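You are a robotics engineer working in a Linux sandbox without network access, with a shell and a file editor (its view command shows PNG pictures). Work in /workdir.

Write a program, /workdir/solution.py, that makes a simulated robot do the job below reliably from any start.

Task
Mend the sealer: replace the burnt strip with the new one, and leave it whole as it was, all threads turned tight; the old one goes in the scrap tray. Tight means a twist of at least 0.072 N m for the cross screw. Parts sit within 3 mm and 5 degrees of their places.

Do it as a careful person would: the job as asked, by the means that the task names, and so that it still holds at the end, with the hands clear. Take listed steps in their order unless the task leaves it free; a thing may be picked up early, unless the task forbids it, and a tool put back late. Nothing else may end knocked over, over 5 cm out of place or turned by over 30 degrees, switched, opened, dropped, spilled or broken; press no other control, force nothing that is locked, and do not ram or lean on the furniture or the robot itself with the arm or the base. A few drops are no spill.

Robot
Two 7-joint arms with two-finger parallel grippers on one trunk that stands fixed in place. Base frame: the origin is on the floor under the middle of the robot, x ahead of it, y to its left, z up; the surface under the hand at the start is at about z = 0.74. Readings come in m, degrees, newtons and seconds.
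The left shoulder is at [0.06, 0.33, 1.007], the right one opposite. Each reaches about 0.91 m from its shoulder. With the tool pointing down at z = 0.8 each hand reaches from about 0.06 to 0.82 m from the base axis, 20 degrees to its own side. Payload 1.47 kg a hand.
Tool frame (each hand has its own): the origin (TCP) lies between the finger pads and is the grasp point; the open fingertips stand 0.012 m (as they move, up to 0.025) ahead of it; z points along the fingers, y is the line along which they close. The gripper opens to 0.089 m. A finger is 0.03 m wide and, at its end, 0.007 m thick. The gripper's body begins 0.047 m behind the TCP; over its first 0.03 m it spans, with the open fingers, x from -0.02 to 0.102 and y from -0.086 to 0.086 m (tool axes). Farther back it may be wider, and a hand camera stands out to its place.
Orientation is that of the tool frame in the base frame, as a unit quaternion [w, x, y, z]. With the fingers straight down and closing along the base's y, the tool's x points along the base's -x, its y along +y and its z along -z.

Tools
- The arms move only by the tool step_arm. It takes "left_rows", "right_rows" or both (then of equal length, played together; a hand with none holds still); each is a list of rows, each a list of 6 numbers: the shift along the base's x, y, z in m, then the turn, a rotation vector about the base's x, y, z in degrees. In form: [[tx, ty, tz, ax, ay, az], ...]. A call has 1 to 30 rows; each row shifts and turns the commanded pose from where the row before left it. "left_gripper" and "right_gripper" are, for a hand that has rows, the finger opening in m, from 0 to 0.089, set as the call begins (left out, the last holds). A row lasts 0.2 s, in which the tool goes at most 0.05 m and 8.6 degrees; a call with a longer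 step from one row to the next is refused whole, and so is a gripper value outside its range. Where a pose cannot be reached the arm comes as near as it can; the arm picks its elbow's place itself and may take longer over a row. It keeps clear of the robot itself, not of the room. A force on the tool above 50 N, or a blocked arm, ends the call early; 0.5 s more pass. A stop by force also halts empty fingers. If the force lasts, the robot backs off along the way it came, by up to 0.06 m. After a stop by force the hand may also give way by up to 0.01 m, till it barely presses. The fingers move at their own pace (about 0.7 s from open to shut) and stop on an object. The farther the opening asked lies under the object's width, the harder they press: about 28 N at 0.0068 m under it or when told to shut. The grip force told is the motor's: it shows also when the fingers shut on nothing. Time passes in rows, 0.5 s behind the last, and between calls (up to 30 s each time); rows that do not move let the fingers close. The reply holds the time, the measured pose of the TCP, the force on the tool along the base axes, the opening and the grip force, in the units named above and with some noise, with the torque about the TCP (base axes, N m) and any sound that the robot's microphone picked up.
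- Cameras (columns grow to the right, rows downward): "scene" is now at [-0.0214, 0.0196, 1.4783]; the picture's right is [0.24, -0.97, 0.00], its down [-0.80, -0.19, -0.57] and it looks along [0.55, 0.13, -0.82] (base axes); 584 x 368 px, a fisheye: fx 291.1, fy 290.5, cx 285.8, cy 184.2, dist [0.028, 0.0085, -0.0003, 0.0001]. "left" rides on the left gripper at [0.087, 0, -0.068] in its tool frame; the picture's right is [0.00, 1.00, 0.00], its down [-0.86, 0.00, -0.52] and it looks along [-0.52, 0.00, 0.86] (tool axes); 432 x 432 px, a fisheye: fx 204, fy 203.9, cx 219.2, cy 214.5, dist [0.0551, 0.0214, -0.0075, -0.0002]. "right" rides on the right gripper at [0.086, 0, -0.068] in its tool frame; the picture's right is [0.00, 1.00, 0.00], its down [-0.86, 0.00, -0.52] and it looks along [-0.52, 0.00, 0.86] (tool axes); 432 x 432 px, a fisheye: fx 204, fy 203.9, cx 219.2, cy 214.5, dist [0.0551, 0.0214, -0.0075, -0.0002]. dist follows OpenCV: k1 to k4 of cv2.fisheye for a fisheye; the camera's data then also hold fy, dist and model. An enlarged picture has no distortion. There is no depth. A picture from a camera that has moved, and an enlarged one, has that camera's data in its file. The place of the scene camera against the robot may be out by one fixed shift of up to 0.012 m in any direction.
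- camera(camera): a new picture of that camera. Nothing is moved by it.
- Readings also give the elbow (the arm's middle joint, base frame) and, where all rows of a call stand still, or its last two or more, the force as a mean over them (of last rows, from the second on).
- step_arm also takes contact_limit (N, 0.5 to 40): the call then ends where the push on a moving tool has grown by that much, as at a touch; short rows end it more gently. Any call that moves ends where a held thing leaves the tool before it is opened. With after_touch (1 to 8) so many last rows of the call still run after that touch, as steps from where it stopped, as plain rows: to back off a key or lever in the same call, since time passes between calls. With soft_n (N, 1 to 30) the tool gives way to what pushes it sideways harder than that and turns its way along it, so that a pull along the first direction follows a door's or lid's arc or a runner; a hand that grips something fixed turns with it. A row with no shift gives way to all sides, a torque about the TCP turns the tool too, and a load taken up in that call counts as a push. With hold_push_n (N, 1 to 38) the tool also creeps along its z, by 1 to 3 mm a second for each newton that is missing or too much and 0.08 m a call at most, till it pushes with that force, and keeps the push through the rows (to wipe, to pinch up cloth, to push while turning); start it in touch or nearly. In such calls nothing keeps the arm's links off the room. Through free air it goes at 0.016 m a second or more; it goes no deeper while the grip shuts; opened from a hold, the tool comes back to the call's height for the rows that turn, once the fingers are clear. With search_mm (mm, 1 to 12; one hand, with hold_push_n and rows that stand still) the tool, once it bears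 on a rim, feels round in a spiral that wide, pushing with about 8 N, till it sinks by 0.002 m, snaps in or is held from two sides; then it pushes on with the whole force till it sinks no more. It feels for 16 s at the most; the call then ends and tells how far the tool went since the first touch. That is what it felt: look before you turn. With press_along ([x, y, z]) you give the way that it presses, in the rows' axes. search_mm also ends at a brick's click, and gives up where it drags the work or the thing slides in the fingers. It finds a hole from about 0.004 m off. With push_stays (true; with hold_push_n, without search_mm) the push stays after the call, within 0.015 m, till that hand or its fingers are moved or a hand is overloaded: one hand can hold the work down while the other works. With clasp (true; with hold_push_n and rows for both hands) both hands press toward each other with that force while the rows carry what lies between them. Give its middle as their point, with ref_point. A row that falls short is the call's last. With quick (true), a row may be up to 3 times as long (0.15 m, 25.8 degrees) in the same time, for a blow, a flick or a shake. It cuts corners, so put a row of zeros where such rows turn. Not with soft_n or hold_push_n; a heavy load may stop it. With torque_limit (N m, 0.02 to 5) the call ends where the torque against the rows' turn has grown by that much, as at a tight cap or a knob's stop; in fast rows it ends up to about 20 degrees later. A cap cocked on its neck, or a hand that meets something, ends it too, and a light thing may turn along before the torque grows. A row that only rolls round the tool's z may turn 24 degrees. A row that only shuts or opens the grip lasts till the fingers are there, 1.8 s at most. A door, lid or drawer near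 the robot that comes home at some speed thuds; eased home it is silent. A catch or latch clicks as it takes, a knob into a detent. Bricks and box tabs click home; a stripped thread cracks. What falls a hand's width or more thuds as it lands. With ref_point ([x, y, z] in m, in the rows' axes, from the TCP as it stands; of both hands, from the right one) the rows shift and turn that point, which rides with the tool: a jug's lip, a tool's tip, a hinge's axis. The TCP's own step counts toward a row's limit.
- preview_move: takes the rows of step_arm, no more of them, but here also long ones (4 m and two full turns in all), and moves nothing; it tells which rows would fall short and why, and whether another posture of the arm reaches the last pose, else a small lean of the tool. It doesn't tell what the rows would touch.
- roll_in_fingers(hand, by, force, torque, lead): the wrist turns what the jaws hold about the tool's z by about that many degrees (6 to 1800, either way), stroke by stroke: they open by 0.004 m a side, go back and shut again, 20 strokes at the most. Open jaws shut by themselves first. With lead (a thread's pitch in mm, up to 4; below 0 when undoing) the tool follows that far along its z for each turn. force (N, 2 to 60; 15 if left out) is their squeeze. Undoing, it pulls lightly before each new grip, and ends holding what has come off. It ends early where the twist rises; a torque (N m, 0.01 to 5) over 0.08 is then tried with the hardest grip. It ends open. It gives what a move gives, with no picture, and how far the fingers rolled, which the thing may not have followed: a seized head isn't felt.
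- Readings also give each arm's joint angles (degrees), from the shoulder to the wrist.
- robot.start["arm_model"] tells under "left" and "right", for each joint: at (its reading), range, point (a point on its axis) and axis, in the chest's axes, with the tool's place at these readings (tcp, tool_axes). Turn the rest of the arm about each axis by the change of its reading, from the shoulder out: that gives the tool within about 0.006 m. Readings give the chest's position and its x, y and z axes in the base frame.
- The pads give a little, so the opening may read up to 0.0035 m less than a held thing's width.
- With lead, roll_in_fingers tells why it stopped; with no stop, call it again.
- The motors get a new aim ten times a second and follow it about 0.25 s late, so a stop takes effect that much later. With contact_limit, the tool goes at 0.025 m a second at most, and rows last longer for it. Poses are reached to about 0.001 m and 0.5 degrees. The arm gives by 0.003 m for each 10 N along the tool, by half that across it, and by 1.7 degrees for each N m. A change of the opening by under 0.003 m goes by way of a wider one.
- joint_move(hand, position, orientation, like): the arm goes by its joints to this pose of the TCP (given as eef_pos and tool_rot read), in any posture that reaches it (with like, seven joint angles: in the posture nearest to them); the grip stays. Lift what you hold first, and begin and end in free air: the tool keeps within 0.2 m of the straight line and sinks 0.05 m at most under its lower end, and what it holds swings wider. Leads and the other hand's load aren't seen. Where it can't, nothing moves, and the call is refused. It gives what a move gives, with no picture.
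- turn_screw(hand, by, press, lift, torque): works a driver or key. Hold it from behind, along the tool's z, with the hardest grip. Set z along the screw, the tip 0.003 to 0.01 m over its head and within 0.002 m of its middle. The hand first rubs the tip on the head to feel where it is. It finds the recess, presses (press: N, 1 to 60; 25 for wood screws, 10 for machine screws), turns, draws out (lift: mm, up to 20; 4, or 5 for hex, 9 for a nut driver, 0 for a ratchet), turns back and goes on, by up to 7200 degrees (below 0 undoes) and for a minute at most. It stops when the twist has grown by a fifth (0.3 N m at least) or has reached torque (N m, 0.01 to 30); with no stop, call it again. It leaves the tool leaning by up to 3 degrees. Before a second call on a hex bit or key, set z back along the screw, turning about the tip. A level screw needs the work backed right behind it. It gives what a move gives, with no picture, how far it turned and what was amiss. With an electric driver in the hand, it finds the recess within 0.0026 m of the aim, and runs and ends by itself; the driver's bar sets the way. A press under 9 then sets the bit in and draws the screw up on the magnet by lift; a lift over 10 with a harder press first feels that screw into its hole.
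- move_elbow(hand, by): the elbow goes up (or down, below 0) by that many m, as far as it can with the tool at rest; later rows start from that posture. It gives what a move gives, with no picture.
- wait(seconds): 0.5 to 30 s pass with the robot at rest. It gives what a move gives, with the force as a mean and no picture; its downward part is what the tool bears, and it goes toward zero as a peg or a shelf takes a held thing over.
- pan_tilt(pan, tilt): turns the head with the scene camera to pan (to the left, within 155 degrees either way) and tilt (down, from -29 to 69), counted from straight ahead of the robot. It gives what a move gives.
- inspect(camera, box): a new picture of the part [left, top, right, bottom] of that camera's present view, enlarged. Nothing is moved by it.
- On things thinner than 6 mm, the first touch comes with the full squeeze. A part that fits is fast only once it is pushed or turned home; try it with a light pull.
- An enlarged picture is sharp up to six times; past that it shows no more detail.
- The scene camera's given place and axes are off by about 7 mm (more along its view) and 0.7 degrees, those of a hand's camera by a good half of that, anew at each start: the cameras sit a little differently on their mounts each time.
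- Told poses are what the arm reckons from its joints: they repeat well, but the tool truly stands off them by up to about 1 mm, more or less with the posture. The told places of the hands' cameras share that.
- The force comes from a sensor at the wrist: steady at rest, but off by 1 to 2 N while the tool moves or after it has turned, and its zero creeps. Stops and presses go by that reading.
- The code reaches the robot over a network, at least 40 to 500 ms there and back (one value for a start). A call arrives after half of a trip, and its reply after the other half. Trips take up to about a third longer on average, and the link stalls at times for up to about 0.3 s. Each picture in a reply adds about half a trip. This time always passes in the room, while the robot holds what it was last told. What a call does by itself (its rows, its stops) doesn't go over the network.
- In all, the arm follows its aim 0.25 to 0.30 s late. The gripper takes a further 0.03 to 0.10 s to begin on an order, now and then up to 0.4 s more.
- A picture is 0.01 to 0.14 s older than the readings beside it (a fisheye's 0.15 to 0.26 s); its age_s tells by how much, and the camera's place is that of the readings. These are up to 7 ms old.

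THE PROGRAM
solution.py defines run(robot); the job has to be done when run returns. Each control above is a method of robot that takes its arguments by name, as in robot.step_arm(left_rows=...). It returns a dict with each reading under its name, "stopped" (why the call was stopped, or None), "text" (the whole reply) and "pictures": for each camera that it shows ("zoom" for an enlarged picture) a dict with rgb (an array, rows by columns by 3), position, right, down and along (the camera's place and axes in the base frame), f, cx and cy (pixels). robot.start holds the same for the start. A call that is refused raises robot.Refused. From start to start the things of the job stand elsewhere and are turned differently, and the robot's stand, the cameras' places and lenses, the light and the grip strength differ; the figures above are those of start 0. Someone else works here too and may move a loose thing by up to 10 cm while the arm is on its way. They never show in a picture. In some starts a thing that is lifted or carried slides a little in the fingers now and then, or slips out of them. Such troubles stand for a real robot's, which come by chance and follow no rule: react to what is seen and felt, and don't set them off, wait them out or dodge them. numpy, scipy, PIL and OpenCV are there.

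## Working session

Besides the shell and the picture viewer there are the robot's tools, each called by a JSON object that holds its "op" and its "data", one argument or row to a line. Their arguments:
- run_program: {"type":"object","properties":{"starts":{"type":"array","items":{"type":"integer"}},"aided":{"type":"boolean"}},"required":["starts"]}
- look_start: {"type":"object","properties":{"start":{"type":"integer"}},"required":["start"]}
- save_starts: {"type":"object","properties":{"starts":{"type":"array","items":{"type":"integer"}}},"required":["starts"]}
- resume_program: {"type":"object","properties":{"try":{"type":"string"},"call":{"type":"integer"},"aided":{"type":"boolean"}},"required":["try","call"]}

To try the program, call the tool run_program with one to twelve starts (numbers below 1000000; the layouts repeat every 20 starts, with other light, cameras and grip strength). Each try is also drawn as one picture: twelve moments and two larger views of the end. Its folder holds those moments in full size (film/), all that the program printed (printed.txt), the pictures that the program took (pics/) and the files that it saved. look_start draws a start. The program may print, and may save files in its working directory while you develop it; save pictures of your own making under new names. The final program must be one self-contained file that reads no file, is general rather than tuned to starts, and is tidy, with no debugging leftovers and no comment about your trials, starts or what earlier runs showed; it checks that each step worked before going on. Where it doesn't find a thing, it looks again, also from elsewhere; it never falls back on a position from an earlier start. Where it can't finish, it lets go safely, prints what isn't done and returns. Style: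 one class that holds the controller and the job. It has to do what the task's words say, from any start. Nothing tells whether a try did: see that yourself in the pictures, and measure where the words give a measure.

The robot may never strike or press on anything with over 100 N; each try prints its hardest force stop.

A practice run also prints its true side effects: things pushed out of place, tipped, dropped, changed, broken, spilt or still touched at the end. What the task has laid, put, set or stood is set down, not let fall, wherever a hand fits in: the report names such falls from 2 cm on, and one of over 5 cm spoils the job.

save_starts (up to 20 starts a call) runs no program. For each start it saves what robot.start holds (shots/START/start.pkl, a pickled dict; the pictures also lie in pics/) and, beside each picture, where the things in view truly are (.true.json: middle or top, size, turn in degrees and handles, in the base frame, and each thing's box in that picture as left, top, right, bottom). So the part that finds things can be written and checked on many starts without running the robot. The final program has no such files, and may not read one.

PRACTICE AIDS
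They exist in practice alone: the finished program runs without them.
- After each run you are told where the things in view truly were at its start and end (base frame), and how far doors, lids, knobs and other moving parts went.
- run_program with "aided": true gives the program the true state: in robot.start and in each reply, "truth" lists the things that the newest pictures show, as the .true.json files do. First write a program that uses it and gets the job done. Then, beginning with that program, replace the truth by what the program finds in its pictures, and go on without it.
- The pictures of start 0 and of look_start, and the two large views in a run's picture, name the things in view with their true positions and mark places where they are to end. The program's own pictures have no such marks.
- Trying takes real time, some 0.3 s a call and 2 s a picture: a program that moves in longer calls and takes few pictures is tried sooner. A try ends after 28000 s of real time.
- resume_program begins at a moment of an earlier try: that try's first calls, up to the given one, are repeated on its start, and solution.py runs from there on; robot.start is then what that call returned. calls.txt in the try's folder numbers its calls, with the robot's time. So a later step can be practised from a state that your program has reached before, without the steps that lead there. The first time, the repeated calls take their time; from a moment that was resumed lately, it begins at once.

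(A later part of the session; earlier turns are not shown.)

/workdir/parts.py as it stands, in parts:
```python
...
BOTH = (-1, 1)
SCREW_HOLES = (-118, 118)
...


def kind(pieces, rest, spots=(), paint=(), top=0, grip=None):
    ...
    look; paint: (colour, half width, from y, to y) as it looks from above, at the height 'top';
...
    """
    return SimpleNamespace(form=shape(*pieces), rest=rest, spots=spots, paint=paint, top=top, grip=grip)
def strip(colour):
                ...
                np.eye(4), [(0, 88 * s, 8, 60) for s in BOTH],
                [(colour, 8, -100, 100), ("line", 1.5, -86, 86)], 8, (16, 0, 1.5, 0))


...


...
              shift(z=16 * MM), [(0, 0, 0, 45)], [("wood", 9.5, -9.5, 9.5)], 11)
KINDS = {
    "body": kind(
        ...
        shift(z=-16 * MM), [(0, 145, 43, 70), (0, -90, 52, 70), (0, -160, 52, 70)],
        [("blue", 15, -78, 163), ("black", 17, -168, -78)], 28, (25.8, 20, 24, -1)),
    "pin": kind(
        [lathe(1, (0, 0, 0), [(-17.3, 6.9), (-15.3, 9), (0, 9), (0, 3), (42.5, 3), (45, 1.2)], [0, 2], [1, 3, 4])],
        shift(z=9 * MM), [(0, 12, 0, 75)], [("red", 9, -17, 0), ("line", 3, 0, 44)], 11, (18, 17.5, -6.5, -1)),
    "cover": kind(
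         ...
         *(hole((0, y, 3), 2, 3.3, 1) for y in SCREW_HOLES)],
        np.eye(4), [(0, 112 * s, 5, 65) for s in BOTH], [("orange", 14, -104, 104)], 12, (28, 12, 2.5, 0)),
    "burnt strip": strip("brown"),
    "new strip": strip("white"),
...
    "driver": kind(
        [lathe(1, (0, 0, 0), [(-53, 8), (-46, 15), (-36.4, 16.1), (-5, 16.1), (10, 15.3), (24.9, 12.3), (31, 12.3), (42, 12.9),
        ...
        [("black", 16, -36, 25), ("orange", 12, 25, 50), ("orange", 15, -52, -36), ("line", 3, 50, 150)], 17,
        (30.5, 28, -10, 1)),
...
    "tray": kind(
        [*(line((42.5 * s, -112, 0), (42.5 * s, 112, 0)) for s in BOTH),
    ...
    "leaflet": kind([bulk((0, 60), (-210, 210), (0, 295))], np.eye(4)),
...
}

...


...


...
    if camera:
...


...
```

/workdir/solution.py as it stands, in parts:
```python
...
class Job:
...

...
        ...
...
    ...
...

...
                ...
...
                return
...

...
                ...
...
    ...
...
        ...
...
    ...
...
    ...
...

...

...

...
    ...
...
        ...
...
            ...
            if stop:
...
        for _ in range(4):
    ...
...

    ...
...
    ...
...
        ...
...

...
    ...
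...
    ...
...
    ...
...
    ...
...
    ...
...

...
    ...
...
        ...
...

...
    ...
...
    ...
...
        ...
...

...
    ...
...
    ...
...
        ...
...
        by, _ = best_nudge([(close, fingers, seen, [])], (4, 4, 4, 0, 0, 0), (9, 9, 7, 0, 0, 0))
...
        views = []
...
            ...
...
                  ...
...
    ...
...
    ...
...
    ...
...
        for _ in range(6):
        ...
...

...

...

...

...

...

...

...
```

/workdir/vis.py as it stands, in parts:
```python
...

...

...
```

```bash
cd /workdir && df -h . | tail -1
cat > head.py <<'EOF'
"""Mends the pouch sealer: swaps the burnt strip for the new one and puts the sealer together again.

Things are found by their colours and outlines, then measured by fitting models of their edges to
enlarged pictures. Each is measured before it is gripped, in the fingers, and after it is let go.
"""
from types import SimpleNamespace

EOF
python3 - <<'EOF'
s=open('parts.py').read()
s=s.replace("""    grip: (width, y of the fingers' middle, z of their tips, the sides that the camera may be on).
""","""    grip: (width, how far the fingers stand toward the camera, z of their tips, the camera's side
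    along y, or 0 where both ends are alike).
""")
s=s.replace("(16, 0, 1.5, BOTH)","(16, 0, 1.5, 0)").replace("(25.8, -20, 24, (-1,))","(25.8, 20, 24, -1)").replace("(18, -17.5, -6.5, (-1,))","(18, 17.5, -6.5, -1)").replace("(28, 12, 2.5, BOTH)","(28, 12, 2.5, 0)").replace("(30.5, 28, -10, (1,))","(30.5, 28, -10, 1)")
a=s.index('    "screw": kind('); b=s.index('    "driver": kind(')
s=s[:a]+'    "right screw": screw(-5.5),\n    "left screw": screw(5.5),\n'+s[b:]
a=s.index('    "holder": kind('); b=s.index('    "tray": kind(')
s=s[:a]+'    "right holder": HOLDER,\n    "left holder": HOLDER,\n'+s[b:]
s=s.replace('''KINDS = {''','''def screw(outward):
    """The fingers grip a screw off their middle, to keep clear of the cover's shoulder."""
    profile = [(-12, 2), (-11.5, 2.5), (0, 2.5), (0, 4.5), (2.9, 4.5), (4, 3.6)]
    return kind([lathe(2, (0, 0, 0), profile, [1, 3, 4, 5], [1, 3])], np.eye(4), [(0, 0, -2, 38)],
                [("line", 4.5, 0, 4), ("line", 2.5, -12, 0)], 4, (9, outward, 0.8, 1))


HOLDER = kind([lathe(2, (0, 0, 0), [(-16, 10), (0, 10)], [0, 1]), hole((0, 0, -1), 2, 2.7, 1)],
              shift(z=16 * MM), [(0, 0, 0, 45)], [("wood", 9.5, -9.5, 9.5)], 11)
KINDS = {''')
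s=s.replace('''    "rests": kind([bulk((-28, 28), (55 * s - 5, 55 * s + 5), (0, 8)) for s in BOTH], np.eye(4)),
}''','''    "board": kind([*(bulk((-160, -100), (y - 5, y + 5), (-62, -54)) for y in (210, 330)),
                   *(bulk((x - 2, x + 2), BOARD[1], (-74, -61)) for x in BOARD[0]),
                   *(bulk(BOARD[0], (y - 2, y + 2), (-74, -61)) for y in BOARD[1])], np.eye(4)),
}''').replace('SCREW_HOLES = (-118, 118)\n','SCREW_HOLES = (-118, 118)\nBOARD = ((-200, 330), (-470, 410))\n')
s+='''
# Where the parts belong, in the sealer's axes.
PLACES = {"arm": np.eye(4), "cover": np.eye(4), "burnt strip": np.eye(4), "new strip": np.eye(4),
          "pin": shift(-20.5 * MM, 152 * MM, 32 * MM) @ turn(z=-90),
          "right screw": shift(0, SCREW_HOLES[0] * MM, 3 * MM), "left screw": shift(0, SCREW_HOLES[1] * MM, 3 * MM)}
THREAD = 5 * MM


def fingertips(opening):
    """How far (mm) the fingertips stand ahead of the TCP; the fingers swing on links."""
    return np.sqrt(55 ** 2 - (opening / 2 - 9) ** 2) - 29.9


def gripper(opening, camera=False):
    half, tip = opening / 2, fingertips(opening)
    pieces = [bulk((-27, 27), (-50, 50), (-170, -47))]
    for s in BOTH:
        for x, inner, outer, z in ((14.6, 0, 7, (-45, 0)), (12, 3, 12, (-45, -14)), (16, 3, 25, (-70, -42))):
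            pieces.append(bulk((-x, x), ((half + inner) * s, (half + outer) * s)[::s], np.add(z, tip)))
        pieces.append(bulk((-16, 16), ((half / 2 + 8) * s, (half + 42) * s)[::s], (-75, tip - 58)))
    if camera:
        pieces += [bulk((27, 104), (-25, 25), (-110, -50)), bulk((-45, 45), (-45, 45), (-260, -100))]
    return shape(*pieces)


def finger_edges(opening):
    """The outline of the fingers' ends, as their own camera sees it."""
    half, tip = opening / 2, fingertips(opening)
    return shape(*(piece for s in BOTH for piece in (
        line((-9, (half - 0.1) * s, tip - 2.8), (9, (half - 0.1) * s, tip - 2.8), (0, -s, 0)),
        line((-13.4, (half - 0.1) * s, tip - 30), (-13.4, (half - 0.1) * s, tip - 8), (0, -s, 0)),
        line((15, (half + 6.85) * s, tip - 13), (15, (half + 6.85) * s, tip - 5), (1, 0, 0)),
        line((13.9, (half + 2.8) * s, tip - 1), (13.9, (half + 6.6) * s, tip - 1), (1, 0, 0)))))
'''
open('parts.py','w').write(s)
s=open('vis.py').read()
s=s.replace('''def contour(''','''def filling(form):
    """Points that fill a shape's solids."""
    ticks = [[np.linspace(low, high, min(int((high - low) / 0.008) + 2, 10)) for low, high in span]
             for span, _ in form["solids"]]
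    return np.vstack([np.stack(np.meshgrid(*axes), -1).reshape(-1, 3) for axes in ticks])


def touches(points, form, margin):
    spans = np.array([span for span, _ in form["solids"]])
    low, high = spans[..., 0] - margin, spans[..., 1] + margin
    points = points[((points > low.min(0)) & (points < high.max(0))).all(1), None]
    return bool(((points > low) & (points < high)).all(2).any())


def contour(''')
s=s.replace('''def apply(''','''def raised(pose, by):
    return shift(z=by) @ pose


def apply(''')
open('vis.py','w').write(s)
EOF
cat > job.py <<'EOF'


# ---------------------------------------------------------------- the job

TABLE = 0.74
SIDE = {"left": 1, "right": -1}
OTHER = {"left": "right", "right": "left"}
DOWN = turn(y=180)
POSTURE = [62, -60, -28, 120, -30, 110, -58]
TWIST = 0.12

# How far a thing may lie from where it is believed to be: mm and degrees, in its own axes.
AT_REST = np.array([4, 4, 0.7, 0, 0, 3])
ANY_WAY = np.array([4, 4, 4, 4, 4, 3])
STEADY = np.array([0.7, 0.7, 0.4, 0, 0, 0.1])
IN_FINGERS = np.array([3, 0.3, 2, 0.4, 2, 0.4])
SURE, PASSABLE = 0.72, 0.5

# The driver: where the hands meet over the sealer, and the left hand's grip on it from behind.
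MEETING = shift(0, -0.02, 1.04) @ turn(z=180) @ turn(x=-45)
FROM_BEHIND = shift(y=-24 * MM) @ turn(x=-90)
BIT = shift(y=152.5 * MM)


class Job:
    """Holds the controller and does the job. A step that goes wrong raises RuntimeError and is tried anew."""

    def __init__(self, robot):
        self.robot = robot
        self.things = {name: SimpleNamespace(name=name, kind=model, pose=None, hand=None, grip=None, last=None)
                       for name, model in KINDS.items()}
        self.reading, self.tool = {}, {}
        self.note(robot.start)
        self.cameras = {name: make_view(picture) for name, picture in robot.start["pictures"].items()}
        self.mount = {hand: inv(self.tool[hand]) @ self.cameras[hand]["told"] for hand in SIDE}
        self.shoulder = {hand: np.add(robot.start["chest position"], robot.start["arm_model"][hand]["point"][0])
                         for hand in SIDE}
        self.correction = {}
        self.driver_home = None

    def steps(self):
        return [("find the sealer and the tools", self.survey),
                ("pull the hinge pin", lambda: self.take_off("left", "pin", (-20, 275, -90))),
                ("lift off the arm", lambda: self.take_off("left", "arm", (-105, 0, 0))),
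                ("lay the new strip ready", self.lay_ready),
                ("undo the right screw", lambda: self.undo("right screw")),
                ("undo the left screw", lambda: self.undo("left screw")),
                ("stand the right screw in its holder", lambda: self.stow("right screw", "right holder")),
                ("stand the left screw in its holder", lambda: self.stow("left screw", "left holder")),
                ("lift off the cover", lambda: self.take_off("right", "cover", (92, 0, 0))),
                ("lay the burnt strip in the scrap tray", self.scrap),
                ("set the new strip on its pegs", lambda: self.install("right", "new strip")),
                ("set the cover on", lambda: self.install("right", "cover")),
                ("set the left screw in", lambda: self.install("right", "left screw")),
                ("set the right screw in", lambda: self.install("right", "right screw")),
                ("tighten the left screw", lambda: self.tighten("left screw")),
                ("tighten the right screw", lambda: self.tighten("right screw")),
                ("put the driver back", self.put_driver_back),
                ("set the arm in its fork", lambda: self.install("left", "arm")),
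                ("push the hinge pin in", lambda: self.install("left", "pin")),
                ("clear the hands", self.clear_hands)]

    def run(self):
        steps = self.steps()
        for number, (title, step) in enumerate(steps):
            trouble = self.attempt(title, step)
            if trouble:
                self.let_go()
                print(f"Gave up: {trouble}. Not done: {'; '.join(title for title, _ in steps[number:])}.")
                return
        print("The sealer is mended.")

    def attempt(self, title, step):
        """Tries a step a few times; gives the last trouble, or None once it has worked."""
        trouble = None
        for _ in range(5):
            try:
                if trouble:
                    self.recover()
                step()
                return None
            except RuntimeError as error:
                trouble = str(error)
                print(f"Trying to {title}: {trouble}.")
        return trouble

    # ------------------------------------------------------------ the controller

    def call(self, control, **arguments):
        try:
            reply = getattr(self.robot, control)(**arguments)
        except self.robot.Refused as refusal:
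            raise RuntimeError(f"{control} was refused ({refusal})") from refusal
        self.note(reply)
        return reply

    def note(self, reply):
        """Takes in the readings, and notices a thing that has left the fingers."""
        self.reading.update({key: value for key, value in reply.items() if key != "pictures"})
        for hand in SIDE:
            if hand + "_eef_pos" in reply:
                pose = shift(*reply[hand + "_eef_pos"])
                pose[:3, :3] = Rotation.from_quat(np.roll(reply[hand + "_tool_rot"], -1)).as_matrix()
                self.set_tool(hand, pose)
                thing = self.held(hand)
                if thing and self.opening(hand) < 0.45 * thing.kind.grip[0]:
                    self.lose(thing)

    def set_tool(self, hand, pose):
        self.tool[hand] = pose
        thing = self.held(hand)
        if thing:
            thing.pose = pose @ inv(thing.grip)

    def held(self, hand):
        return next((thing for thing in self.things.values() if thing.hand == hand), None)

    def lose(self, thing):
        thing.last, thing.pose, thing.hand = thing.pose, None, None

    def opening(self, hand):
        return self.reading[hand + "_opening"] / MM

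    def act(self, hand, control, **arguments):
        """A call that must not cost the hand what it holds."""
        thing = self.held(hand)
        reply = self.call(control, **arguments)
        if thing and thing.hand != hand:
            raise RuntimeError(f"the {thing.name} slipped out of the fingers")
        return reply

    def set_fingers(self, hand, opening):
        self.act(hand, "step_arm", **{hand + "_rows": [[0.0] * 6], hand + "_gripper": min(opening, 89) * MM})

    def wrist_angle(self, hand, goal, spin):
        """About where the wrist's last joint ends up if the tool gets to the goal by that turn."""
        now, then = (np.degrees(np.arctan2(*(pose[:3, 3] - self.shoulder[hand])[1::-1])) for pose in (self.tool[hand], goal))
        return self.reading[hand + "_joint angles"][6] + SIDE[hand] * (spin[2] - (then - now))

    def spin(self, hand, goal):
        """The turn to the goal: the long way round where the wrist cannot go the short one."""
        short = rotvec(goal @ inv(self.tool[hand]))
        long = short - 360 * unit(short)
        ends = [abs(self.wrist_angle(hand, goal, way)) for way in (short, long)]
        return long if ends[0] > max(170, ends[1]) and abs(short[2]) > 0.9 * np.linalg.norm(short) > 20 else short

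    def glide(self, hand, goal, pace=0.03, touch=None):
        """A straight move by rows of 'pace' m. With 'touch' (N) it tells whether a touch has ended it."""
        way, spin = goal[:3, 3] - self.tool[hand][:3, 3], self.spin(hand, goal)
        count = int(max(np.linalg.norm(way) / pace, np.linalg.norm(spin) / min(400 * pace, 7))) + 1
        row = [float(value) for value in np.r_[way, spin] / count]
        options = {"contact_limit": touch} if touch else {}
        for done in range(0, count, 30):
            stop = self.act(hand, "step_arm", **{hand + "_rows": [row] * min(30, count - done)}, **options)["stopped"]
            if stop and touch and "force" in stop:
                return True
            if stop:
                raise RuntimeError(f"the {hand} arm stopped ({stop})")
        miss = apart(self.tool[hand], goal)
        if np.linalg.norm(miss[:3]) > 6 or np.linalg.norm(miss[3:]) > 4:
            raise RuntimeError(f"the {hand} arm fell short of its aim")
        return False

    def settle(self, hand, goal):
        """Small moves, till the tool is right at the goal."""
        for _ in range(4):
            miss = apart(self.tool[hand], goal)
            if np.linalg.norm(miss[:3]) < 0.25 and np.linalg.norm(miss[3:]) < 0.15:
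                return
            self.glide(hand, goal, 0.005)

    def rise(self, hand, by):
        if self.glide(hand, raised(self.tool[hand], by), 0.004, touch=10):
            raise RuntimeError(f"the {hand} hand is held down")

    def bumps(self, points, margin, but=()):
        return any(touches(apply(inv(thing.pose), points), thing.kind.form, margin) for thing in self.things.values()
                   if thing.pose is not None and thing.name not in but)

    def travel(self, hand, goal):
        """Goes to the goal: up, across at the least height that clears everything, and down."""
        start, thing = self.tool[hand], self.held(hand)
        points = filling(gripper(self.opening(hand), camera=True))
        if thing:
            points = np.vstack([points, apply(inv(thing.grip), filling(thing.kind.form))])
        way, spin = goal[:3, 3] - start[:3, 3], self.spin(hand, goal)
        if np.linalg.norm(way[:2]) > 0.004 or np.linalg.norm(spin) > 3:
            height = max(start[2, 3], goal[2, 3])
            for share in np.linspace(0, 1, 3 + int(np.linalg.norm(way) / 0.02 + np.linalg.norm(spin) / 8)):
                pose = turn(*spin * share) @ start
                pose[:3, 3] = *(start[:2, 3] + way[:2] * share), height
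                while height < 1.15 and self.bumps(apply(pose, points), 0.012, [thing.name] if thing else []):
                    pose[2, 3] = height = height + 0.01
            if height > start[2, 3] + 0.002:
                self.glide(hand, raised(start, height - start[2, 3]))
            self.glide(hand, raised(goal, height - goal[2, 3]))
        if np.abs(apart(self.tool[hand], goal)).max() > 1.5:
            self.glide(hand, goal, 0.02)

    def restore_posture(self, hand, goal):
        """Goes by the joints to a goal in free air, into the posture with the elbow out."""
        like = list(POSTURE)
        like[6] += float((SIDE[hand] * heading(goal) + 90) % 360 - 180)
        quaternion = np.roll(Rotation.from_matrix(goal[:3, :3]).as_quat(), 1)
        self.act(hand, "joint_move", hand=hand, position=goal[:3, 3].tolist(), orientation=quaternion.tolist(), like=like)

    def stand_by(self, hand):
        """Takes a hand out of the way; the driver stays over the board."""
        goal = shift(0.33, 0.5 * SIDE[hand], 1.05) @ turn(z=90 * SIDE[hand]) @ DOWN
        if self.held(hand):
            goal = self.on_board(-50, 350 * SIDE[hand], 90 * SIDE[hand], 240) @ DOWN
        if np.abs(apart(self.tool[hand], goal)).max() > 10:
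            self.travel(hand, goal)
            if self.reading[hand + "_joint angles"][0] < 20:
                self.restore_posture(hand, goal)

    def reaches(self, hand, pose):
        wrist = apply(pose, (0, 0, -0.27))
        return 0.195 < np.linalg.norm((wrist - self.shoulder[hand])[:2]) < 0.7

    def on_board(self, x, y, angle=0.0, z=0.0):
        """A pose on the board, from mm and degrees in the sealer's axes."""
        return self.things["body"].pose @ shift(x * MM, y * MM, (z - 62) * MM) @ turn(z=angle)

    # ------------------------------------------------------------ seeing

    def camera_pose(self, camera):
        told = self.tool[camera] @ self.mount[camera] if camera in SIDE else self.cameras[camera]["told"]
        return nudge(told, self.correction.get(camera, np.zeros(6)))

    def snap(self, camera, point=None, size=None):
        """A picture: the whole view, or an enlarged one of 'size' m round a point (None if out of view)."""
        if point is None:
            view = self.cameras[camera] = make_view(self.call("camera", camera=camera)["pictures"][camera])
        else:
            whole, near = self.cameras[camera], apply(inv(self.camera_pose(camera)), point)
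            middle, (rows, columns) = project(whole, near), whole["image"].shape[:2]
            if near[2] < 0.02 or not inside(whole, middle, 8):
                return None
            half = np.clip(whole["lens"]["f"] * size / 2 / np.linalg.norm(near), 30, 0.33 * rows)
            middle = np.clip(middle, half, (columns - half, rows - half))
            box = [int(value) for value in np.r_[middle - half, middle + half]]
            view = make_view(self.call("inspect", camera=camera, box=box)["pictures"]["zoom"])
        if camera in SIDE:
            self.set_tool(camera, view["told"] @ inv(self.mount[camera]))
        view["pose"] = self.camera_pose(camera)
        view["hands"] = [(gripper(self.opening(hand), hand != camera), self.tool[hand]) for hand in SIDE]
        return view

    def covers(self, view, but, margin=0.0):
        """What may hide a thing in a view: the hands and the other things."""
        others = [(thing.kind.form, thing.pose, margin - 0.3 * MM) for thing in self.things.values()
                  if thing.pose is not None and thing is not but]
        hands = [(form, pose, margin + 0.3 * MM) for form, pose in view["hands"]]
        return [(form, inv(view["pose"]) @ pose, grown) for form, pose, grown in hands + others]

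    def look(self, camera, *things):
        """Enlarged pictures of the things' telling spots, and the whole view if a thing is long."""
        views = [self.snap(camera)] if any(len(thing.kind.spots) > 1 for thing in things) else []
        palm = inv(self.tool[camera]) if camera in SIDE else None
        for thing in things:
            for *spot, size in thing.kind.spots:
                point = apply(thing.pose, np.multiply(spot, MM))
                if palm is None or not hidden(apply(palm, [point]), self.mount[camera][:3, 3], gripper(89)["solids"][:1], 0)[0]:
                    views.append(self.snap(camera, point, size * MM))
        return [view for view in views if view]

    def match(self, thing, views, doubt, span=None):
        """The pose near the believed one in which a thing best matches the views, and its mark."""
        terms = [(view, thing.kind.form, inv(view["pose"]) @ thing.pose, self.covers(view, thing)) for view in views]

        def refine(by):
            numbers, mark = adjust([(view, form, lambda n, start=nudge(seen, by): nudge(start, n), covers)
                                    for view, form, seen, covers in terms], doubt)
            return nudge(nudge(thing.pose, by), numbers), mark

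        results = [refine(np.zeros(6))]
        if results[0][1] < SURE and span is not None and terms:
            results += [refine(by) for by in scan(terms, span)]
        return max(results, key=lambda result: result[1])

    def measure(self, thing, views, doubt=AT_REST, span=(15, 15, 0, 0, 0, 6)):
        """Brings a thing's pose up to date; tells whether it was seen."""
        pose, mark = self.match(thing, views, doubt, span)
        if mark >= PASSABLE:
            thing.pose = pose
            if thing.hand:
                thing.grip = inv(pose) @ self.tool[thing.hand]
        return mark >= PASSABLE

    def measure_held(self, thing, views):
        axes = np.round(np.abs(thing.grip[:3, :3]))
        doubt, span = ((np.reshape(sizes, (2, 3)) @ axes.T).ravel() for sizes in (IN_FINGERS, (14, 0, 9, 0, 12, 0)))
        if not self.measure(thing, views, doubt, span):
            raise RuntimeError(f"the {thing.name} cannot be made out in the fingers")

    def spot(self, thing, camera, view):
        """Looks for a thing all over one view, then closely at the likeliest places."""
        model, body = thing.kind, self.things["body"]
        level = TABLE + 0.012 if body.pose is None else self.on_board(0, 0)[2, 3]
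        cell = np.clip(min(half for _, half, _, _ in model.paint) / 6, 1.5, 4)
        best = None, PASSABLE
        found = sightings(view, model.paint, level + model.top * MM, cell, self.covers(view, thing, 0.005))
        for score, x, y, angle in found:
            if score < max(0.5, 0.7 * found[0][0]) or best[1] > SURE:
                break
            thing.pose = shift(x, y, level) @ model.rest
            size = 2.5 * max(max(-low, high) for _, _, low, high in model.paint) + 50
            close = self.snap(camera, thing.pose[:3, 3], size * MM)
            for way in (0, 180) if close else ():
                thing.pose = shift(x, y, level) @ turn(z=angle + way) @ model.rest
                result = self.match(thing, [close], AT_REST, (10 * cell, 6 * cell, 0, 0, 0, 5))
                best = max(best, result, key=lambda pair: pair[1])
        thing.pose = best[0]
        return thing.pose is not None

    def viewpoints(self, thing):
        """Goes from one place to look from to the next; yields the camera and a view."""
        for hand in SIDE:
            self.stand_by(hand)
        near = [] if thing.last is None else [(thing.last[:3, 3], 0.4)]
        for point, size in near + [((0.45, y, TABLE), 0.62) for y in (0.02, -0.23, 0.27)]:
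            yield "scene", self.snap("scene", point, size)
        for x, y in [point[:2] for point, _ in near] + [(0.36, 0.3), (0.36, -0.25), (0.4, 0.03), (0.55, -0.2)]:
            for hand in sorted(SIDE, key=lambda side: -SIDE[side] * y):
                goal = shift(x, y, TABLE + 0.28) @ turn(z=90 * SIDE[hand]) @ DOWN
                if self.reaches(hand, goal) and not self.held(hand):
                    self.travel(hand, goal)
                    yield hand, self.snap(hand)
                    self.stand_by(hand)

    def search(self, thing):
        if thing.pose is not None:
            self.lose(thing)
        if not any(view and self.spot(thing, camera, view) for camera, view in self.viewpoints(thing)):
            raise RuntimeError(f"the {thing.name} is nowhere to be seen")

    def survey(self):
        self.call("pan_tilt", pan=0, tilt=56)
        self.snap("scene")
        self.search(self.things["body"])
        for name in ("arm", "pin", "cover", "burnt strip", "left screw", "right screw"):
            self.things[name].pose = self.things["body"].pose @ PLACES[name]
        self.carry_along(self.things["body"].pose)
        self.prepare("left")
        self.stand_by("left")
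        self.calibrate_head()
        for name in ("tray", "driver", "new strip", "left holder", "right holder"):
            self.search(self.things[name])

    def carry_along(self, old):
        """After the sealer's pose has been corrected: what is on it or fixed beside it follows."""
        body = self.things["body"].pose
        for name, place in PLACES.items():
            thing = self.things[name]
            if thing.pose is not None and not thing.hand and np.abs(apart(old @ place, thing.pose)).max() < 7:
                thing.pose = body @ inv(old) @ thing.pose
        self.things["board"].pose = body
        self.things["leaflet"].pose = self.on_board(136, 170) @ turn(y=25)

    def measure_body(self, views, doubt=STEADY, span=None):
        body = self.things["body"]
        old, seen = body.pose, self.measure(body, views, doubt, span)
        self.carry_along(old)
        return seen

    def calibrate_head(self):
        body = self.things["body"]
        true = body.pose
        pose, mark = self.match(body, self.look("scene", body), AT_REST * 3, (30, 30, 0, 0, 0, 3))
        if mark >= PASSABLE:
            self.correction["scene"] = apart(self.cameras["scene"]["told"], true @ inv(pose) @ self.camera_pose("scene"))

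    def calibrate(self, hand):
        """Finds how a hand's camera truly sits, from its fingers and from the sealer seen from three sides."""
        body, side = self.things["body"], SIDE[hand]
        self.set_fingers(hand, 45)
        self.travel(hand, self.on_board(-60, 200 * side, 90 * side, 190) @ DOWN)
        view = self.snap(hand, self.tool[hand][:3, 3], 0.11)
        fingers = (view, finger_edges(self.opening(hand)), lambda n: inv(nudge(self.mount[hand], n[:6])), [])
        starts = scan([(view, fingers[1], fingers[2](np.zeros(6)), [])], (9, 9, 7, 0, 0, 0))
        rough, mark = max((adjust([(view, fingers[1], lambda n, by=by: inv(self.mount[hand]) @ shift(*(by[:3] + n) * MM), [])],
                                  (3, 3, 3)) + (by,) for by in starts), key=lambda result: result[1])[::2][::-1]
        self.correction[hand] = apart(self.mount[hand], inv(shift(*(rough[:3] + mark) * MM)) @ self.mount[hand])
        views = []
        for x, y, angle in ((0, 200, 90), (0, 140, 0), (-20, 140, 180), (0, -60, 90)):
            self.travel(hand, self.on_board(x, y * side, angle * side, 190) @ DOWN)
            views += self.look(hand, body)
            if not self.measure_body(views, (8, 8, 3, 0, 0, 3), (25, 25, 0, 0, 0, 3)):
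                raise RuntimeError(f"the {hand} camera cannot make out the sealer")
        first, old = self.correction[hand], body.pose
        terms = [(view, body.kind.form, lambda n, told=view["told"]: inv(nudge(told, first + n[:6])) @ nudge(old, n[6:]),
                  self.covers(view, body)) for view in views]
        terms.append((fingers[0], fingers[1], lambda n: fingers[2](first + n[:6]), []))
        numbers, mark = adjust(terms, [2, 2, 2, 0.5, 0.5, 0.5, 2, 2, 2, 0.05, 0.05, 0.5], (3, 2.5, 2, 1.5, 1, 0.6, 0.4))
        if mark < PASSABLE:
            raise RuntimeError(f"the {hand} camera's views of the sealer disagree")
        self.correction[hand] = first + numbers[:6]
        body.pose = nudge(old, numbers[6:] * (1, 1, 1, 0, 0, 1))
        self.carry_along(old)

    def prepare(self, hand):
        """Makes a hand ready to work: the other one out of its way, its camera calibrated."""
        self.stand_by(OTHER[hand])
        if hand not in self.correction:
            try:
                self.calibrate(hand)
            except RuntimeError:
                self.correction.pop(hand, None)
                raise

    # ------------------------------------------------------------ picking and placing

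    def choose_grip(self, hand, thing):
        """The tool's pose in the thing's axes for a grip from above, or None if the hand cannot get there."""
        width, along, tips, side = thing.kind.grip
        if side == 0:
            side = -SIDE[hand]
            if abs(heading(thing.pose)) > 90:
                thing.pose = thing.pose @ turn(z=180)
        offsets = (0, 15, -15, 30, -30, 50, -50) if thing.name in ("arm", "cover", "new strip", "burnt strip") else (0,)
        grips = [shift(0, (along * side + offset) * MM, (tips + fingertips(width)) * MM) @ turn(z=-90 * side) @ DOWN
                 for offset in offsets]
        grips = [grip for grip in grips if self.reaches(hand, thing.pose @ grip)]
        points = filling(gripper(width + 11, camera=True))
        roomy = (grip for grip in grips if not self.bumps(apply(thing.pose @ grip, points), 0, [thing.name]))
        return next(roomy, grips[0] if grips else None)

    def pick(self, hand, thing):
        """Ends with the thing in the hand's fingers, not yet lifted."""
        for _ in range(6):
            if thing.hand == hand:
                return
            if thing.pose is None:
                self.search(thing)
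            if self.held(hand):
                self.put_driver_back()
            self.prepare(hand)
            grip = self.choose_grip(hand, thing)
            if grip is None:
                self.relay(OTHER[hand], thing)
            else:
                self.reach_for(hand, thing, grip)
        if thing.hand != hand:
            raise RuntimeError(f"the {thing.name} could not be gripped")

    def reach_for(self, hand, thing, grip):
        """One go at gripping a thing. It is looked at on the way down, since it may have been moved."""
        width = thing.kind.grip[0]
        top = max(span[2, 1] for span, _ in thing.kind.form["solids"][:2]) - thing.kind.grip[2] * MM
        self.travel(hand, raised(thing.pose @ grip, top + 0.05))
        self.set_fingers(hand, width + (11 if width < 10 else 16))
        for height, play in ((top + 0.05, 15), (top + 0.004, 3), (0, 1.5)):
            goal = raised(thing.pose @ grip, height)
            if height < top:
                self.settle(hand, raised(goal, top + 0.004))
            touched = height < top + 0.05 and self.glide(hand, goal, 0.004 if height else 0.0015, touch=3.5)
            blocked = touched and self.tool[hand][2, 3] > goal[2, 3] + 0.002
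            if touched:
                self.rise(hand, 0.001)
            seen = self.measure(thing, self.look(hand, thing))
            if blocked or not seen or np.abs(apart(goal, raised(thing.pose @ grip, height))).max() > play:
                self.glide(hand, raised(self.tool[hand], top + 0.05 - height), 0.01)
                if not seen and not self.spot(thing, hand, self.snap(hand)):
                    thing.last = goal
                return
        self.set_fingers(hand, 0)
        if abs(self.opening(hand) - width) > (1.5 if width < 10 else 3.5):
            self.set_fingers(hand, width + 11)
            self.rise(hand, top + 0.02)
            return
        self.take_hold(hand, thing)

    def take_hold(self, hand, thing):
        """The shut fingers have drawn the thing to their middle."""
        held = inv(self.tool[hand]) @ thing.pose
        held[1, 3] = 0
        thing.hand, thing.grip = hand, inv(held)

    def in_place(self, thing, within):
        place = self.things["body"].pose @ PLACES[thing.name]
        if thing.pose is None:
            return False
        off = apart(place, thing.pose)
        if thing.kind.grip[3] == 0 and abs(heading(inv(place) @ thing.pose)) > 90:
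            off = apart(place, thing.pose @ turn(z=180))
        return np.linalg.norm(off[:3]) < within and np.linalg.norm(off[3:]) < 3 + within

    def lift(self, hand, thing):
        """Picks a thing up and draws it clear of where it was."""
        self.pick(hand, thing)
        if thing.name == "pin" and thing.pose[2, 3] > self.things["body"].pose[2, 3] and self.in_place(thing, 45):
            out = self.things["body"].pose @ PLACES["pin"] @ shift(y=-0.05)
            if self.glide(hand, shift(*(out - thing.pose)[:3, 3]) @ self.tool[hand], 0.003, touch=20):
                raise RuntimeError("the pin is stuck")
        else:
            self.rise(hand, 0.03 if thing.name == "arm" else 0.018)

    def place(self, hand, thing, base, offset, way, exact):
        """Brings the held thing to base.pose @ offset, the last stretch from 'way' (mm, in its axes), and lets go."""
        def aim(share):
            return base.pose @ offset @ shift(*np.multiply(way, share * MM)) @ thing.grip

        def sight():
            views = self.look(hand, thing, *([base] if exact else []))
            self.measure_held(thing, views)
            if exact and not (self.measure_body(views) if base.name == "body" else self.measure(base, views)):
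                raise RuntimeError(f"the {base.name} is not to be seen from the {hand} hand")

        self.travel(hand, raised(aim(1), 0.035))
        sight()
        self.glide(hand, raised(aim(1), 0.035), 0.01)
        length = np.linalg.norm(way)
        if self.glide(hand, aim(1), 0.004, touch=4):
            raise RuntimeError(f"something is in the way of the {thing.name}")
        for _ in range(4 if exact else 1):
            self.settle(hand, aim(1))
            sight()
            if np.abs(apart(self.tool[hand] @ inv(thing.grip), aim(1) @ inv(thing.grip)) * (1, 1, 0.6, 0.5, 0.3, 2)).max() < 0.35:
                break
        self.settle(hand, aim(1))
        self.glide(hand, aim(-(1 if exact else 4) / length), 0.0012, touch=10 if thing.name == "pin" else 4)
        short = -apart(aim(0) @ inv(thing.grip), thing.pose)[:3] @ way / -length
        if short > (1.3 if exact else 4):
            self.glide(hand, shift(*(aim(1) - aim(short / length))[:3, 3]) @ self.tool[hand], 0.003)
            raise RuntimeError(f"the {thing.name} stopped {short:.1f} mm short of its place")
        self.release(hand, thing)

    def release(self, hand, thing):
        width = thing.kind.grip[0]
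        thing.hand = None
        self.set_fingers(hand, width + 4)
        self.set_fingers(hand, width + 10)
        self.rise(hand, 0.03)
        self.glide(hand, raised(self.tool[hand], 0.025))
        if not self.measure(thing, self.look(hand, thing)):
            self.lose(thing)
            raise RuntimeError(f"the {thing.name} is not where it was let go")

    def set_down(self, hand, thing, wish, hands):
        """Lays the held thing on the board: on the free spot nearest to the wish that those hands reach."""
        own = np.vstack([filling(thing.kind.form), apply(thing.grip, filling(gripper(thing.kind.grip[0] + 16, True)))])
        body = self.things["body"]
        ticks = np.arange(-0.2, 0.21, 0.01)
        for x, y in sorted(((x, y) for x in ticks for y in ticks), key=lambda step: np.hypot(*step)):
            goal = shift(x, y) @ wish
            corners = apply(inv(body.pose) @ goal, filling(thing.kind.form))[:, :2] / MM
            on_board = (corners > np.array(BOARD)[:, 0] + 12).all() and (corners < np.array(BOARD)[:, 1] - 12).all()
            if on_board and all(self.reaches(one, goal @ thing.grip) for one in hands) \
                    and not self.bumps(apply(goal, own), 0.006, [thing.name]):
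                return self.place(hand, thing, body, inv(body.pose) @ goal, (0, 0, 10), False)
        raise RuntimeError(f"there is no room for the {thing.name}")

    def relay(self, hand, thing):
        """One hand lays a thing where both can reach it."""
        if thing.hand != hand and self.choose_grip(hand, thing) is None:
            raise RuntimeError(f"the {thing.name} lies out of reach")
        self.lift(hand, thing)
        self.set_down(hand, thing, self.on_board(-155, 0, -90 * (thing.name == "pin")) @ thing.kind.rest, SIDE)

    # ------------------------------------------------------------ the steps

    def take_off(self, hand, name, wish):
        thing = self.things[name]
        if thing.pose is None:
            self.search(thing)
        if thing.hand or thing.pose[2, 3] > (self.on_board(0, 0) @ thing.kind.rest)[2, 3] + 0.02:
            self.lift(hand, thing)
            self.set_down(hand, thing, self.on_board(*wish) @ thing.kind.rest, [hand])

    def lay_ready(self):
        """The right hand will fit the new strip while the left one keeps the driver."""
        thing = self.things["new strip"]
        if thing.pose is None:
            self.search(thing)
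        if thing.hand or apart(self.things["body"].pose, thing.pose)[1] > 120:
            self.relay("left", thing)

    def stow(self, name, holder):
        screw, holder = self.things[name], self.things[holder]
        self.lift("right", screw)
        holder.pose = shift(*(holder.pose - self.things["body"].pose)[:3, 3]) @ self.things["body"].pose
        self.place("right", screw, holder, np.eye(4), (0, 0, 16), True)

    def scrap(self):
        thing, tray = self.things["burnt strip"], self.things["tray"]
        self.lift("right", thing)
        self.travel("right", raised(tray.pose, 0.05) @ thing.grip)
        if not self.measure(tray, [self.snap("right")]):
            self.search(tray)
        if abs(heading(tray.pose)) > 90:
            tray.pose = tray.pose @ turn(z=180)
        self.place("right", thing, tray, shift(z=-16 * MM), (0, 0, 10), False)

    def install(self, hand, name):
        thing = self.things[name]
        loose = shift(z=THREAD) if "screw" in name else np.eye(4)
        way = {"pin": (0, -48, 0), "arm": (0, 0, 28), "cover": (0, 0, 13)}.get(name, (0, 0, 10))
        self.lift(hand, thing)
        self.place(hand, thing, self.things["body"], PLACES[name] @ loose, way, True)
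        if not self.in_place(thing, 6.5 if "screw" in name else 1.8):
            raise RuntimeError(f"the {name} does not sit right")

    def hand_over(self, giver):
        """Passes the driver to the other hand: the left one holds it from behind, the right one by its neck."""
        driver, taker = self.things["driver"], OTHER[giver]
        meeting = shift(self.things["body"].pose[0, 3]) @ MEETING
        aside = shift(meeting[0, 3] - 0.03, -0.26, 1.02) @ turn(z=90) @ DOWN
        grip = FROM_BEHIND if taker == "left" else shift(0, 0.028, 0.014) @ turn(z=-90) @ DOWN
        self.travel("right", aside)
        self.travel(giver, meeting @ driver.grip)
        self.measure_held(driver, self.look(giver, driver))
        self.glide(giver, meeting @ driver.grip, 0.01)
        self.set_fingers(taker, 58)
        self.travel(taker, driver.pose @ grip @ shift(z=-0.09))
        for back, pace in ((0.05, 0.004), (0.0, 0.003)):
            if not self.measure(driver, self.look(taker, driver), np.array([2, 2, 2, 0.7, 0, 0.7]), (8, 8, 0, 0, 0, 0)):
                raise RuntimeError(f"the {taker} hand cannot make out the driver")
            if self.glide(taker, driver.pose @ grip @ shift(z=-back), pace, touch=5):
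                raise RuntimeError("the hands met wrongly")
        self.settle(taker, driver.pose @ grip)
        self.set_fingers(taker, 0)
        if driver.hand != giver or abs(self.opening(taker) - 30.5) > 4.5:
            self.set_fingers(taker, 58)
            raise RuntimeError(f"the {taker} hand missed the driver")
        self.take_hold(taker, driver)
        self.set_fingers(giver, 58)
        self.glide(giver, self.tool[giver] @ shift(z=-0.1), 0.015)
        self.travel("right", aside)

    def fetch_driver(self):
        driver = self.things["driver"]
        if driver.hand != "left":
            self.prepare("left")
            self.pick("right", driver)
            if self.driver_home is None:
                self.driver_home = driver.pose
            self.rise("right", 0.03)
            self.hand_over("right")
        self.prepare("left")

    def put_driver_back(self):
        driver = self.things["driver"]
        if driver.hand == "left":
            self.hand_over("left")
        self.lift("right", driver)
        self.stand_by("left")
        self.set_down("right", driver, self.driver_home, ["right"])

    def sight_screw(self, screw):
        """Holds the driver over a screw and measures both; gives how high the screw stands (m)."""
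        driver, seat = self.things["driver"], PLACES[screw.name]
        self.travel("left", self.over_screw(screw, 0.02))
        views = self.look("left", driver, screw, self.things["cover"])
        self.measure_held(driver, views)
        self.measure_body(views)
        height = apart(self.things["body"].pose @ seat, screw.pose)[2] * MM
        screw.pose = self.things["body"].pose @ seat @ shift(z=height)
        if not self.measure(screw, views, np.array([0.3, 0.3, 3, 0, 0, 0]), (0, 0, 5, 0, 0, 0)):
            raise RuntimeError(f"the {screw.name} is not to be seen in its hole")
        return apart(self.things["body"].pose @ seat, screw.pose)[2] * MM

    def over_screw(self, screw, gap):
        """The left tool's pose, upright, that has the driver's tip that far over the screw's head."""
        upright = turn(z=heading(self.things["body"].pose) + 90) @ DOWN
        tip = (upright @ inv(self.things["driver"].grip) @ BIT)[:3, 3]
        return shift(*apply(screw.pose, (0, 0, 0.004 + gap)) - tip) @ upright

    def drive(self, screw, **options):
        """One spell of turning a screw; gives why it ended, and how high the screw then stands."""
        goal = self.over_screw(screw, 0.0055)
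        self.settle("left", raised(goal, 0.0145))
        if self.glide("left", goal, 0.002, touch=4):
            self.rise("left", 0.005)
        reply = self.act("left", "turn_screw", hand="left", press=10, lift=4, **options)
        self.rise("left", 0.03)
        self.glide("left", raised(self.tool["left"], 0.06))
        self.restore_posture("left", self.over_screw(screw, 0.09))
        return reply["stopped"] or "", self.sight_screw(screw)

    def undo(self, name):
        screw = self.things[name]
        self.fetch_driver()
        self.sight_screw(screw)
        for _ in range(15):
            why, height = self.drive(screw, by=-7200)
            if "no further" in why and height > 0.6 * THREAD:
                return
        raise RuntimeError(f"the {name} does not come loose")

    def tighten(self, name):
        screw = self.things[name]
        self.fetch_driver()
        self.sight_screw(screw)
        for _ in range(15):
            why, height = self.drive(screw, by=7200, torque=TWIST)
            if ("twist" in why or "torque" in why) and height < 0.3 * THREAD:
                return
        raise RuntimeError(f"the {name} does not get tight")

    def clear_hands(self):
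        for hand in SIDE:
            self.stand_by(hand)

    def recover(self):
        """After a trouble: an empty hand opens and backs away."""
        for hand in SIDE:
            if not self.held(hand) and self.tool[hand][2, 2] > -0.9:
                self.glide(hand, self.tool[hand] @ shift(z=-0.08), 0.015)

    def let_go(self):
        """Sets down whatever is still held, and takes the hands away."""
        for hand in SIDE:
            thing = self.held(hand)
            if thing and thing.name == "driver":
                self.attempt("put the driver back", self.put_driver_back)
            elif thing:
                self.attempt(f"set down the {thing.name}",
                             lambda: self.set_down(hand, thing, self.on_board(-100, 0) @ thing.kind.rest, [hand]))
        self.attempt("clear the hands", self.clear_hands)


def run(robot):
    Job(robot).run()
EOF
cat > devjob.py <<'EOF'


# ================================================================ DEV HOOKS
import pickle, time, os, traceback
np.set_printoptions(precision=2, suppress=True, linewidth=200)
def overlay(view, form, seen, covers):
    im = np.ascontiguousarray(view['image'][:, :, ::-1]).astype(np.uint8)
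    pts, px, n, sc = expected_edges(view, form, seen, covers)
    if len(pts):
        off, cl = find_edges(view, px, n, np.maximum(0.4 * sc, 1.9))
        for u, o, c, s in zip(px, off, cl, sc):
            cv2.circle(im, tuple(int(round(v * 4)) for v in u), 4, (0, 255, 0) if c > .3 and abs(o) < 2 * np.hypot(.4, .12 * s) else (255, 0, 255), -1, cv2.LINE_AA, 2)
    return cv2.resize(im, (400, 400)), len(pts)
class DevJob(Job):
    def __init__(s, robot):
        s.f = open('log.txt', 'w', buffering=1); s.n = 0; s.t0 = time.time(); s.first = 0; s.nfit = 0
        os.makedirs('fits', exist_ok=True)
        if RESUME:
            s.robot = robot; d = pickle.load(open(RESUME, 'rb')); s.__dict__.update(d)
            for t in s.things.values(): t.kind = KINDS[t.name]
            for name, model in KINDS.items(): s.things.setdefault(name, SimpleNamespace(name=name, kind=model, pose=None, hand=None, grip=None, last=None))
            fresh = Job.__new__(Job); s.note(robot.start)
        else: super().__init__(robot)
    def log(s, *a): print(f"{s.n:4d} {s.reading.get('time_s', 0):6.0f}", *a, file=s.f)
    def call(s, control, **k):
        s.n += 1
        r = super().call(control, **k)
        if control not in ('camera', 'inspect'):
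            h = k.get('hand') or ('left' if 'left_rows' in k else 'right'); T = s.tool[h]
            extra = ' | '.join(l for l in r['text'].split('\n') if l and not l.startswith(('time_s', 'left_', 'right_', 'left joints', 'right joints', 'chest', 'head pan')))
            extra = extra.replace("the commanded pose now lies on the row's line, as far along as the tool got", '').replace('the force on the tool changed by as much as was asked', 'TOUCH')
            s.log('  ', control[:5], h[0], len(k.get(h + '_rows', ())), np.round(T[:3, 3] * 1000, 1), np.round(rotvec(T @ DOWN), 1), 'F', r[h + '_ft_force'], 'w', round(s.opening(h), 1), [round(q) for q in r[h + '_joint angles']] if control != 'step_arm' or len(k[h + '_rows']) > 9 else '', extra[:400])
            if control == 'turn_screw': s.log('  turn', {a: b for a, b in r.items() if not a.startswith(('left', 'right', 'chest', 'head', 'text', 'pictures', 'truth'))})
        return r
    def match(s, thing, views, doubt, span=None):
        pose, mark = super().match(thing, views, doubt, span); s.nfit += 1
        b = s.things['body'].pose
        s.log(f'fit{s.nfit}', thing.name, 'H' if thing.hand else '', f'{mark:.2f}', 'moved', apart(thing.pose, pose), 'at', apart(b, pose) if b is not None and thing.name != 'body' else apart(np.eye(4), pose))
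        if (mark < SAVE_BELOW) and views:
            ims = [overlay(v, thing.kind.form, inv(v['pose']) @ pose, s.covers(v, thing)) for v in views]
            ims = [i for i, n in ims if n > 2][-5:] or [ims[0][0]]
            cv2.imwrite(f'fits/{s.nfit}.jpg', np.hstack(ims))
            if mark < KEEP_BELOW:
                pickle.dump(dict(name=thing.name, pose=thing.pose, doubt=doubt, span=span, views=[{**v, 'image': v['image'].astype(np.float16)} for v in views], covers=[s.covers(v, thing) for v in views]), open(f'fits/{s.nfit}.pkl', 'wb'))
        return pose, mark
    def calibrate(s, hand):
        super().calibrate(hand); s.log('CAL', hand, s.correction[hand], apart(np.eye(4), s.things['body'].pose))
    def steps(s):
        L = super().steps(); s.titles = [t for t, _ in L]
        return L[s.first:LAST]
    def attempt(s, title, step):
        if title in getattr(s, 'titles', ()):
            k = s.titles.index(title); s.log('STEP', k, title, f'real {time.time() - s.t0:.0f}')
            d = {a: b for a, b in s.__dict__.items() if a not in ('robot', 'f', 't0')}; d['first'] = k
            d['things'] = {n: SimpleNamespace(**{**t.__dict__, 'kind': None}) for n, t in s.things.items()}
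            if not os.path.exists(f'state{k}.pkl'): pickle.dump(d, open(f'state{k}.pkl', 'wb'))
        def logged():
            try: step()
            except RuntimeError as e: s.log('TROUBLE', e); raise
        return super().attempt(title, logged)
    def let_go(s):
        if LETGO: super().let_go()
def run(robot):
    j = DevJob(robot)
    try: j.run()
    except Exception: j.log(traceback.format_exc()); raise
    if LAST and LAST < len(j.titles): j.attempt(j.titles[LAST], lambda: None)
    j.log('END', f'real {time.time() - j.t0:.0f}')
EOF
cat > build.sh <<'EOF'
#!/bin/bash
# ./build.sh            -> final program ; ./build.sh "RESUME=None; LAST=4" -> with dev hooks
cd /workdir
if [ -z "$1" ]; then cat head.py vis.py parts.py job.py > solution.py
else (cat head.py vis.py parts.py job.py; echo; echo "RESUME=None; LAST=None; SAVE_BELOW=0.72; KEEP_BELOW=0.55; LETGO=False; $1"; cat devjob.py) > solution.py; fi
python3 -c "import solution"
EOF
chmod +x build.sh
python3 - <<'EOF'
s=open('/workdir/job.py').read()
s=s.replace('''    def act(self, hand, control, **arguments):
        """A call that must not cost the hand what it holds."""
        thing = self.held(hand)
        reply = self.call(control, **arguments)
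        if thing and thing.hand != hand:''','''    def act(self, side, control, **arguments):
        """A call that must not cost the hand on that side what it holds."""
        thing = self.held(side)
        reply = self.call(control, **arguments)
        if thing and thing.hand != side:''')
a=s.index('        view = self.snap(hand, self.tool[hand][:3, 3], 0.11)'); b=s.index('        views = []\n        for x, y, angle')
s=s[:a]+'''        close, fingers = self.snap(hand, self.tool[hand][:3, 3], 0.11), finger_edges(self.opening(hand))
        seen = inv(self.mount[hand])
        by, mark = best_nudge([(close, fingers, seen, [])], (4, 4, 4, 0, 0, 0), (9, 9, 7, 0, 0, 0))
        self.correction[hand] = apart(self.mount[hand], inv(seen @ by))
'''+s[b:]
s=s.replace("terms.append((fingers[0], fingers[1], lambda n: fingers[2](first + n[:6]), []))","terms.append((close, fingers, lambda n: inv(nudge(self.mount[hand], first + n[:6])), []))")
s=s.replace("by, mark = best_nudge([(close","by, _ = best_nudge([(close")
a=s.index('\n        def refine(by):'); b=s.index('    def measure(self, thing')
s=s[:a]+'''        by, mark = best_nudge(terms, doubt, span)
        return thing.pose @ by, mark

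'''+s[b:]
s=s.replace("SURE, PASSABLE = 0.72, 0.5\n","")
open('/workdir/job.py','w').write(s)
s=open('/workdir/vis.py').read()
s=s.replace('''def tint(''','''def best_nudge(terms, doubt, span=None):
    """The step (a pose, in the shape's axes) after which a shape matches best, and its mark; terms as for scan."""
    def refine(by):
        numbers, mark = adjust([(view, form, lambda n, start=nudge(seen, by): nudge(start, n), covers)
                                for view, form, seen, covers in terms], doubt)
        return nudge(nudge(np.eye(4), by), numbers), mark

    results = [refine(np.zeros(6))]
    if results[0][1] < SURE and span is not None and terms:
        results += [refine(by) for by in scan(terms, span)]
    return max(results, key=lambda result: result[1])


def tint(''').replace('''def project(view, points):''','''SURE, PASSABLE = 0.72, 0.5


def project(view, points):''')
open('/workdir/vis.py','w').write(s)
EOF
./build.sh "LAST=4; SAVE_BELOW=1.1"; python3 -c "
import pickle; s=pickle.load(open('shots/0/start.pkl','rb')); print([k for k in s], s['chest position'])"
```

```text
/dev/vda        252G  2.3G   79G   3% /
['stopped', 'text', 'time_s', 'left_eef_pos', 'left_tool_rot', 'left_ft_force', 'left_torque', 'left_opening', 'left_gripper_force', 'left_joint angles', 'left_elbow', 'right_eef_pos', 'right_tool_rot', 'right_ft_force', 'right_torque', 'right_opening', 'right_gripper_force', 'right_joint angles', 'right_elbow', 'chest position', 'chest axes', 'head pan, tilt', 'pictures', 'arm_model'] [0.0, 0.0001, 1.007]
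```

{"op": "run_program", "data": {
  "starts": [0],
  "aided": true
}}

```text
start 0: the program ran to its end; ended at 181 s after 109 calls; force stops 0; side effects: none; picture: runs/018_start0/film.png
truly, at the start (base frame, m): new strip middle [0.272, 0.3, 0.764], turned -90.0 degrees; strip cover middle [0.402, 0.03, 0.82], turned -90.0 degrees; sealer arm middle [0.402, 0.027, 0.851], turned -90.0 degrees; hinge pin middle [0.395, 0.182, 0.846], turned -90.0 degrees; sealer scrap top [0.48, -0.305, 0.756], turned -90.0 degrees; sealer body middle [0.4, 0.03, 0.805], turned -90.0 degrees; scrap tray middle [0.48, -0.305, 0.762], turned -90.0 degrees; sealer board middle [0.467, 0.0, 0.754], turned -90.0 degrees; cross screwdriver middle [0.262, -0.27, 0.767], turned 90.0 degrees; leaflet middle [0.635, 0.2, 0.885], turned -90.0 degrees
truly, at the end (base frame, m): new strip middle [0.272, 0.3, 0.764], turned -90.0 degrees; strip cover middle [0.402, 0.03, 0.82], turned -90.0 degrees; sealer arm middle [0.402, 0.027, 0.851], turned -90.0 degrees; hinge pin middle [0.395, 0.182, 0.846], turned -90.0 degrees; sealer scrap top [0.48, -0.305, 0.756], turned -90.0 degrees; sealer body middle [0.4, 0.03, 0.805], turned -90.0 degrees; leaflet middle [0.635, 0.2, 0.885], turned -90.0 degrees; sealer board middle [0.467, 0.0, 0.754], turned -90.0 degrees
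Trying to find the sealer and the tools: the right arm fell short of its aim.
Trying to find the sealer and the tools: the right arm fell short of its aim.
Trying to find the sealer and the tools: the right arm fell short of its aim.
Trying to find the sealer and the tools: the right arm fell short of its aim.
Trying to find the sealer and the tools: the right arm fell short of its aim.
Gave up: the right arm fell short of its aim. Not done: find the sealer and the tools; pull the hinge pin; lift off the arm; lay the new strip ready.
```

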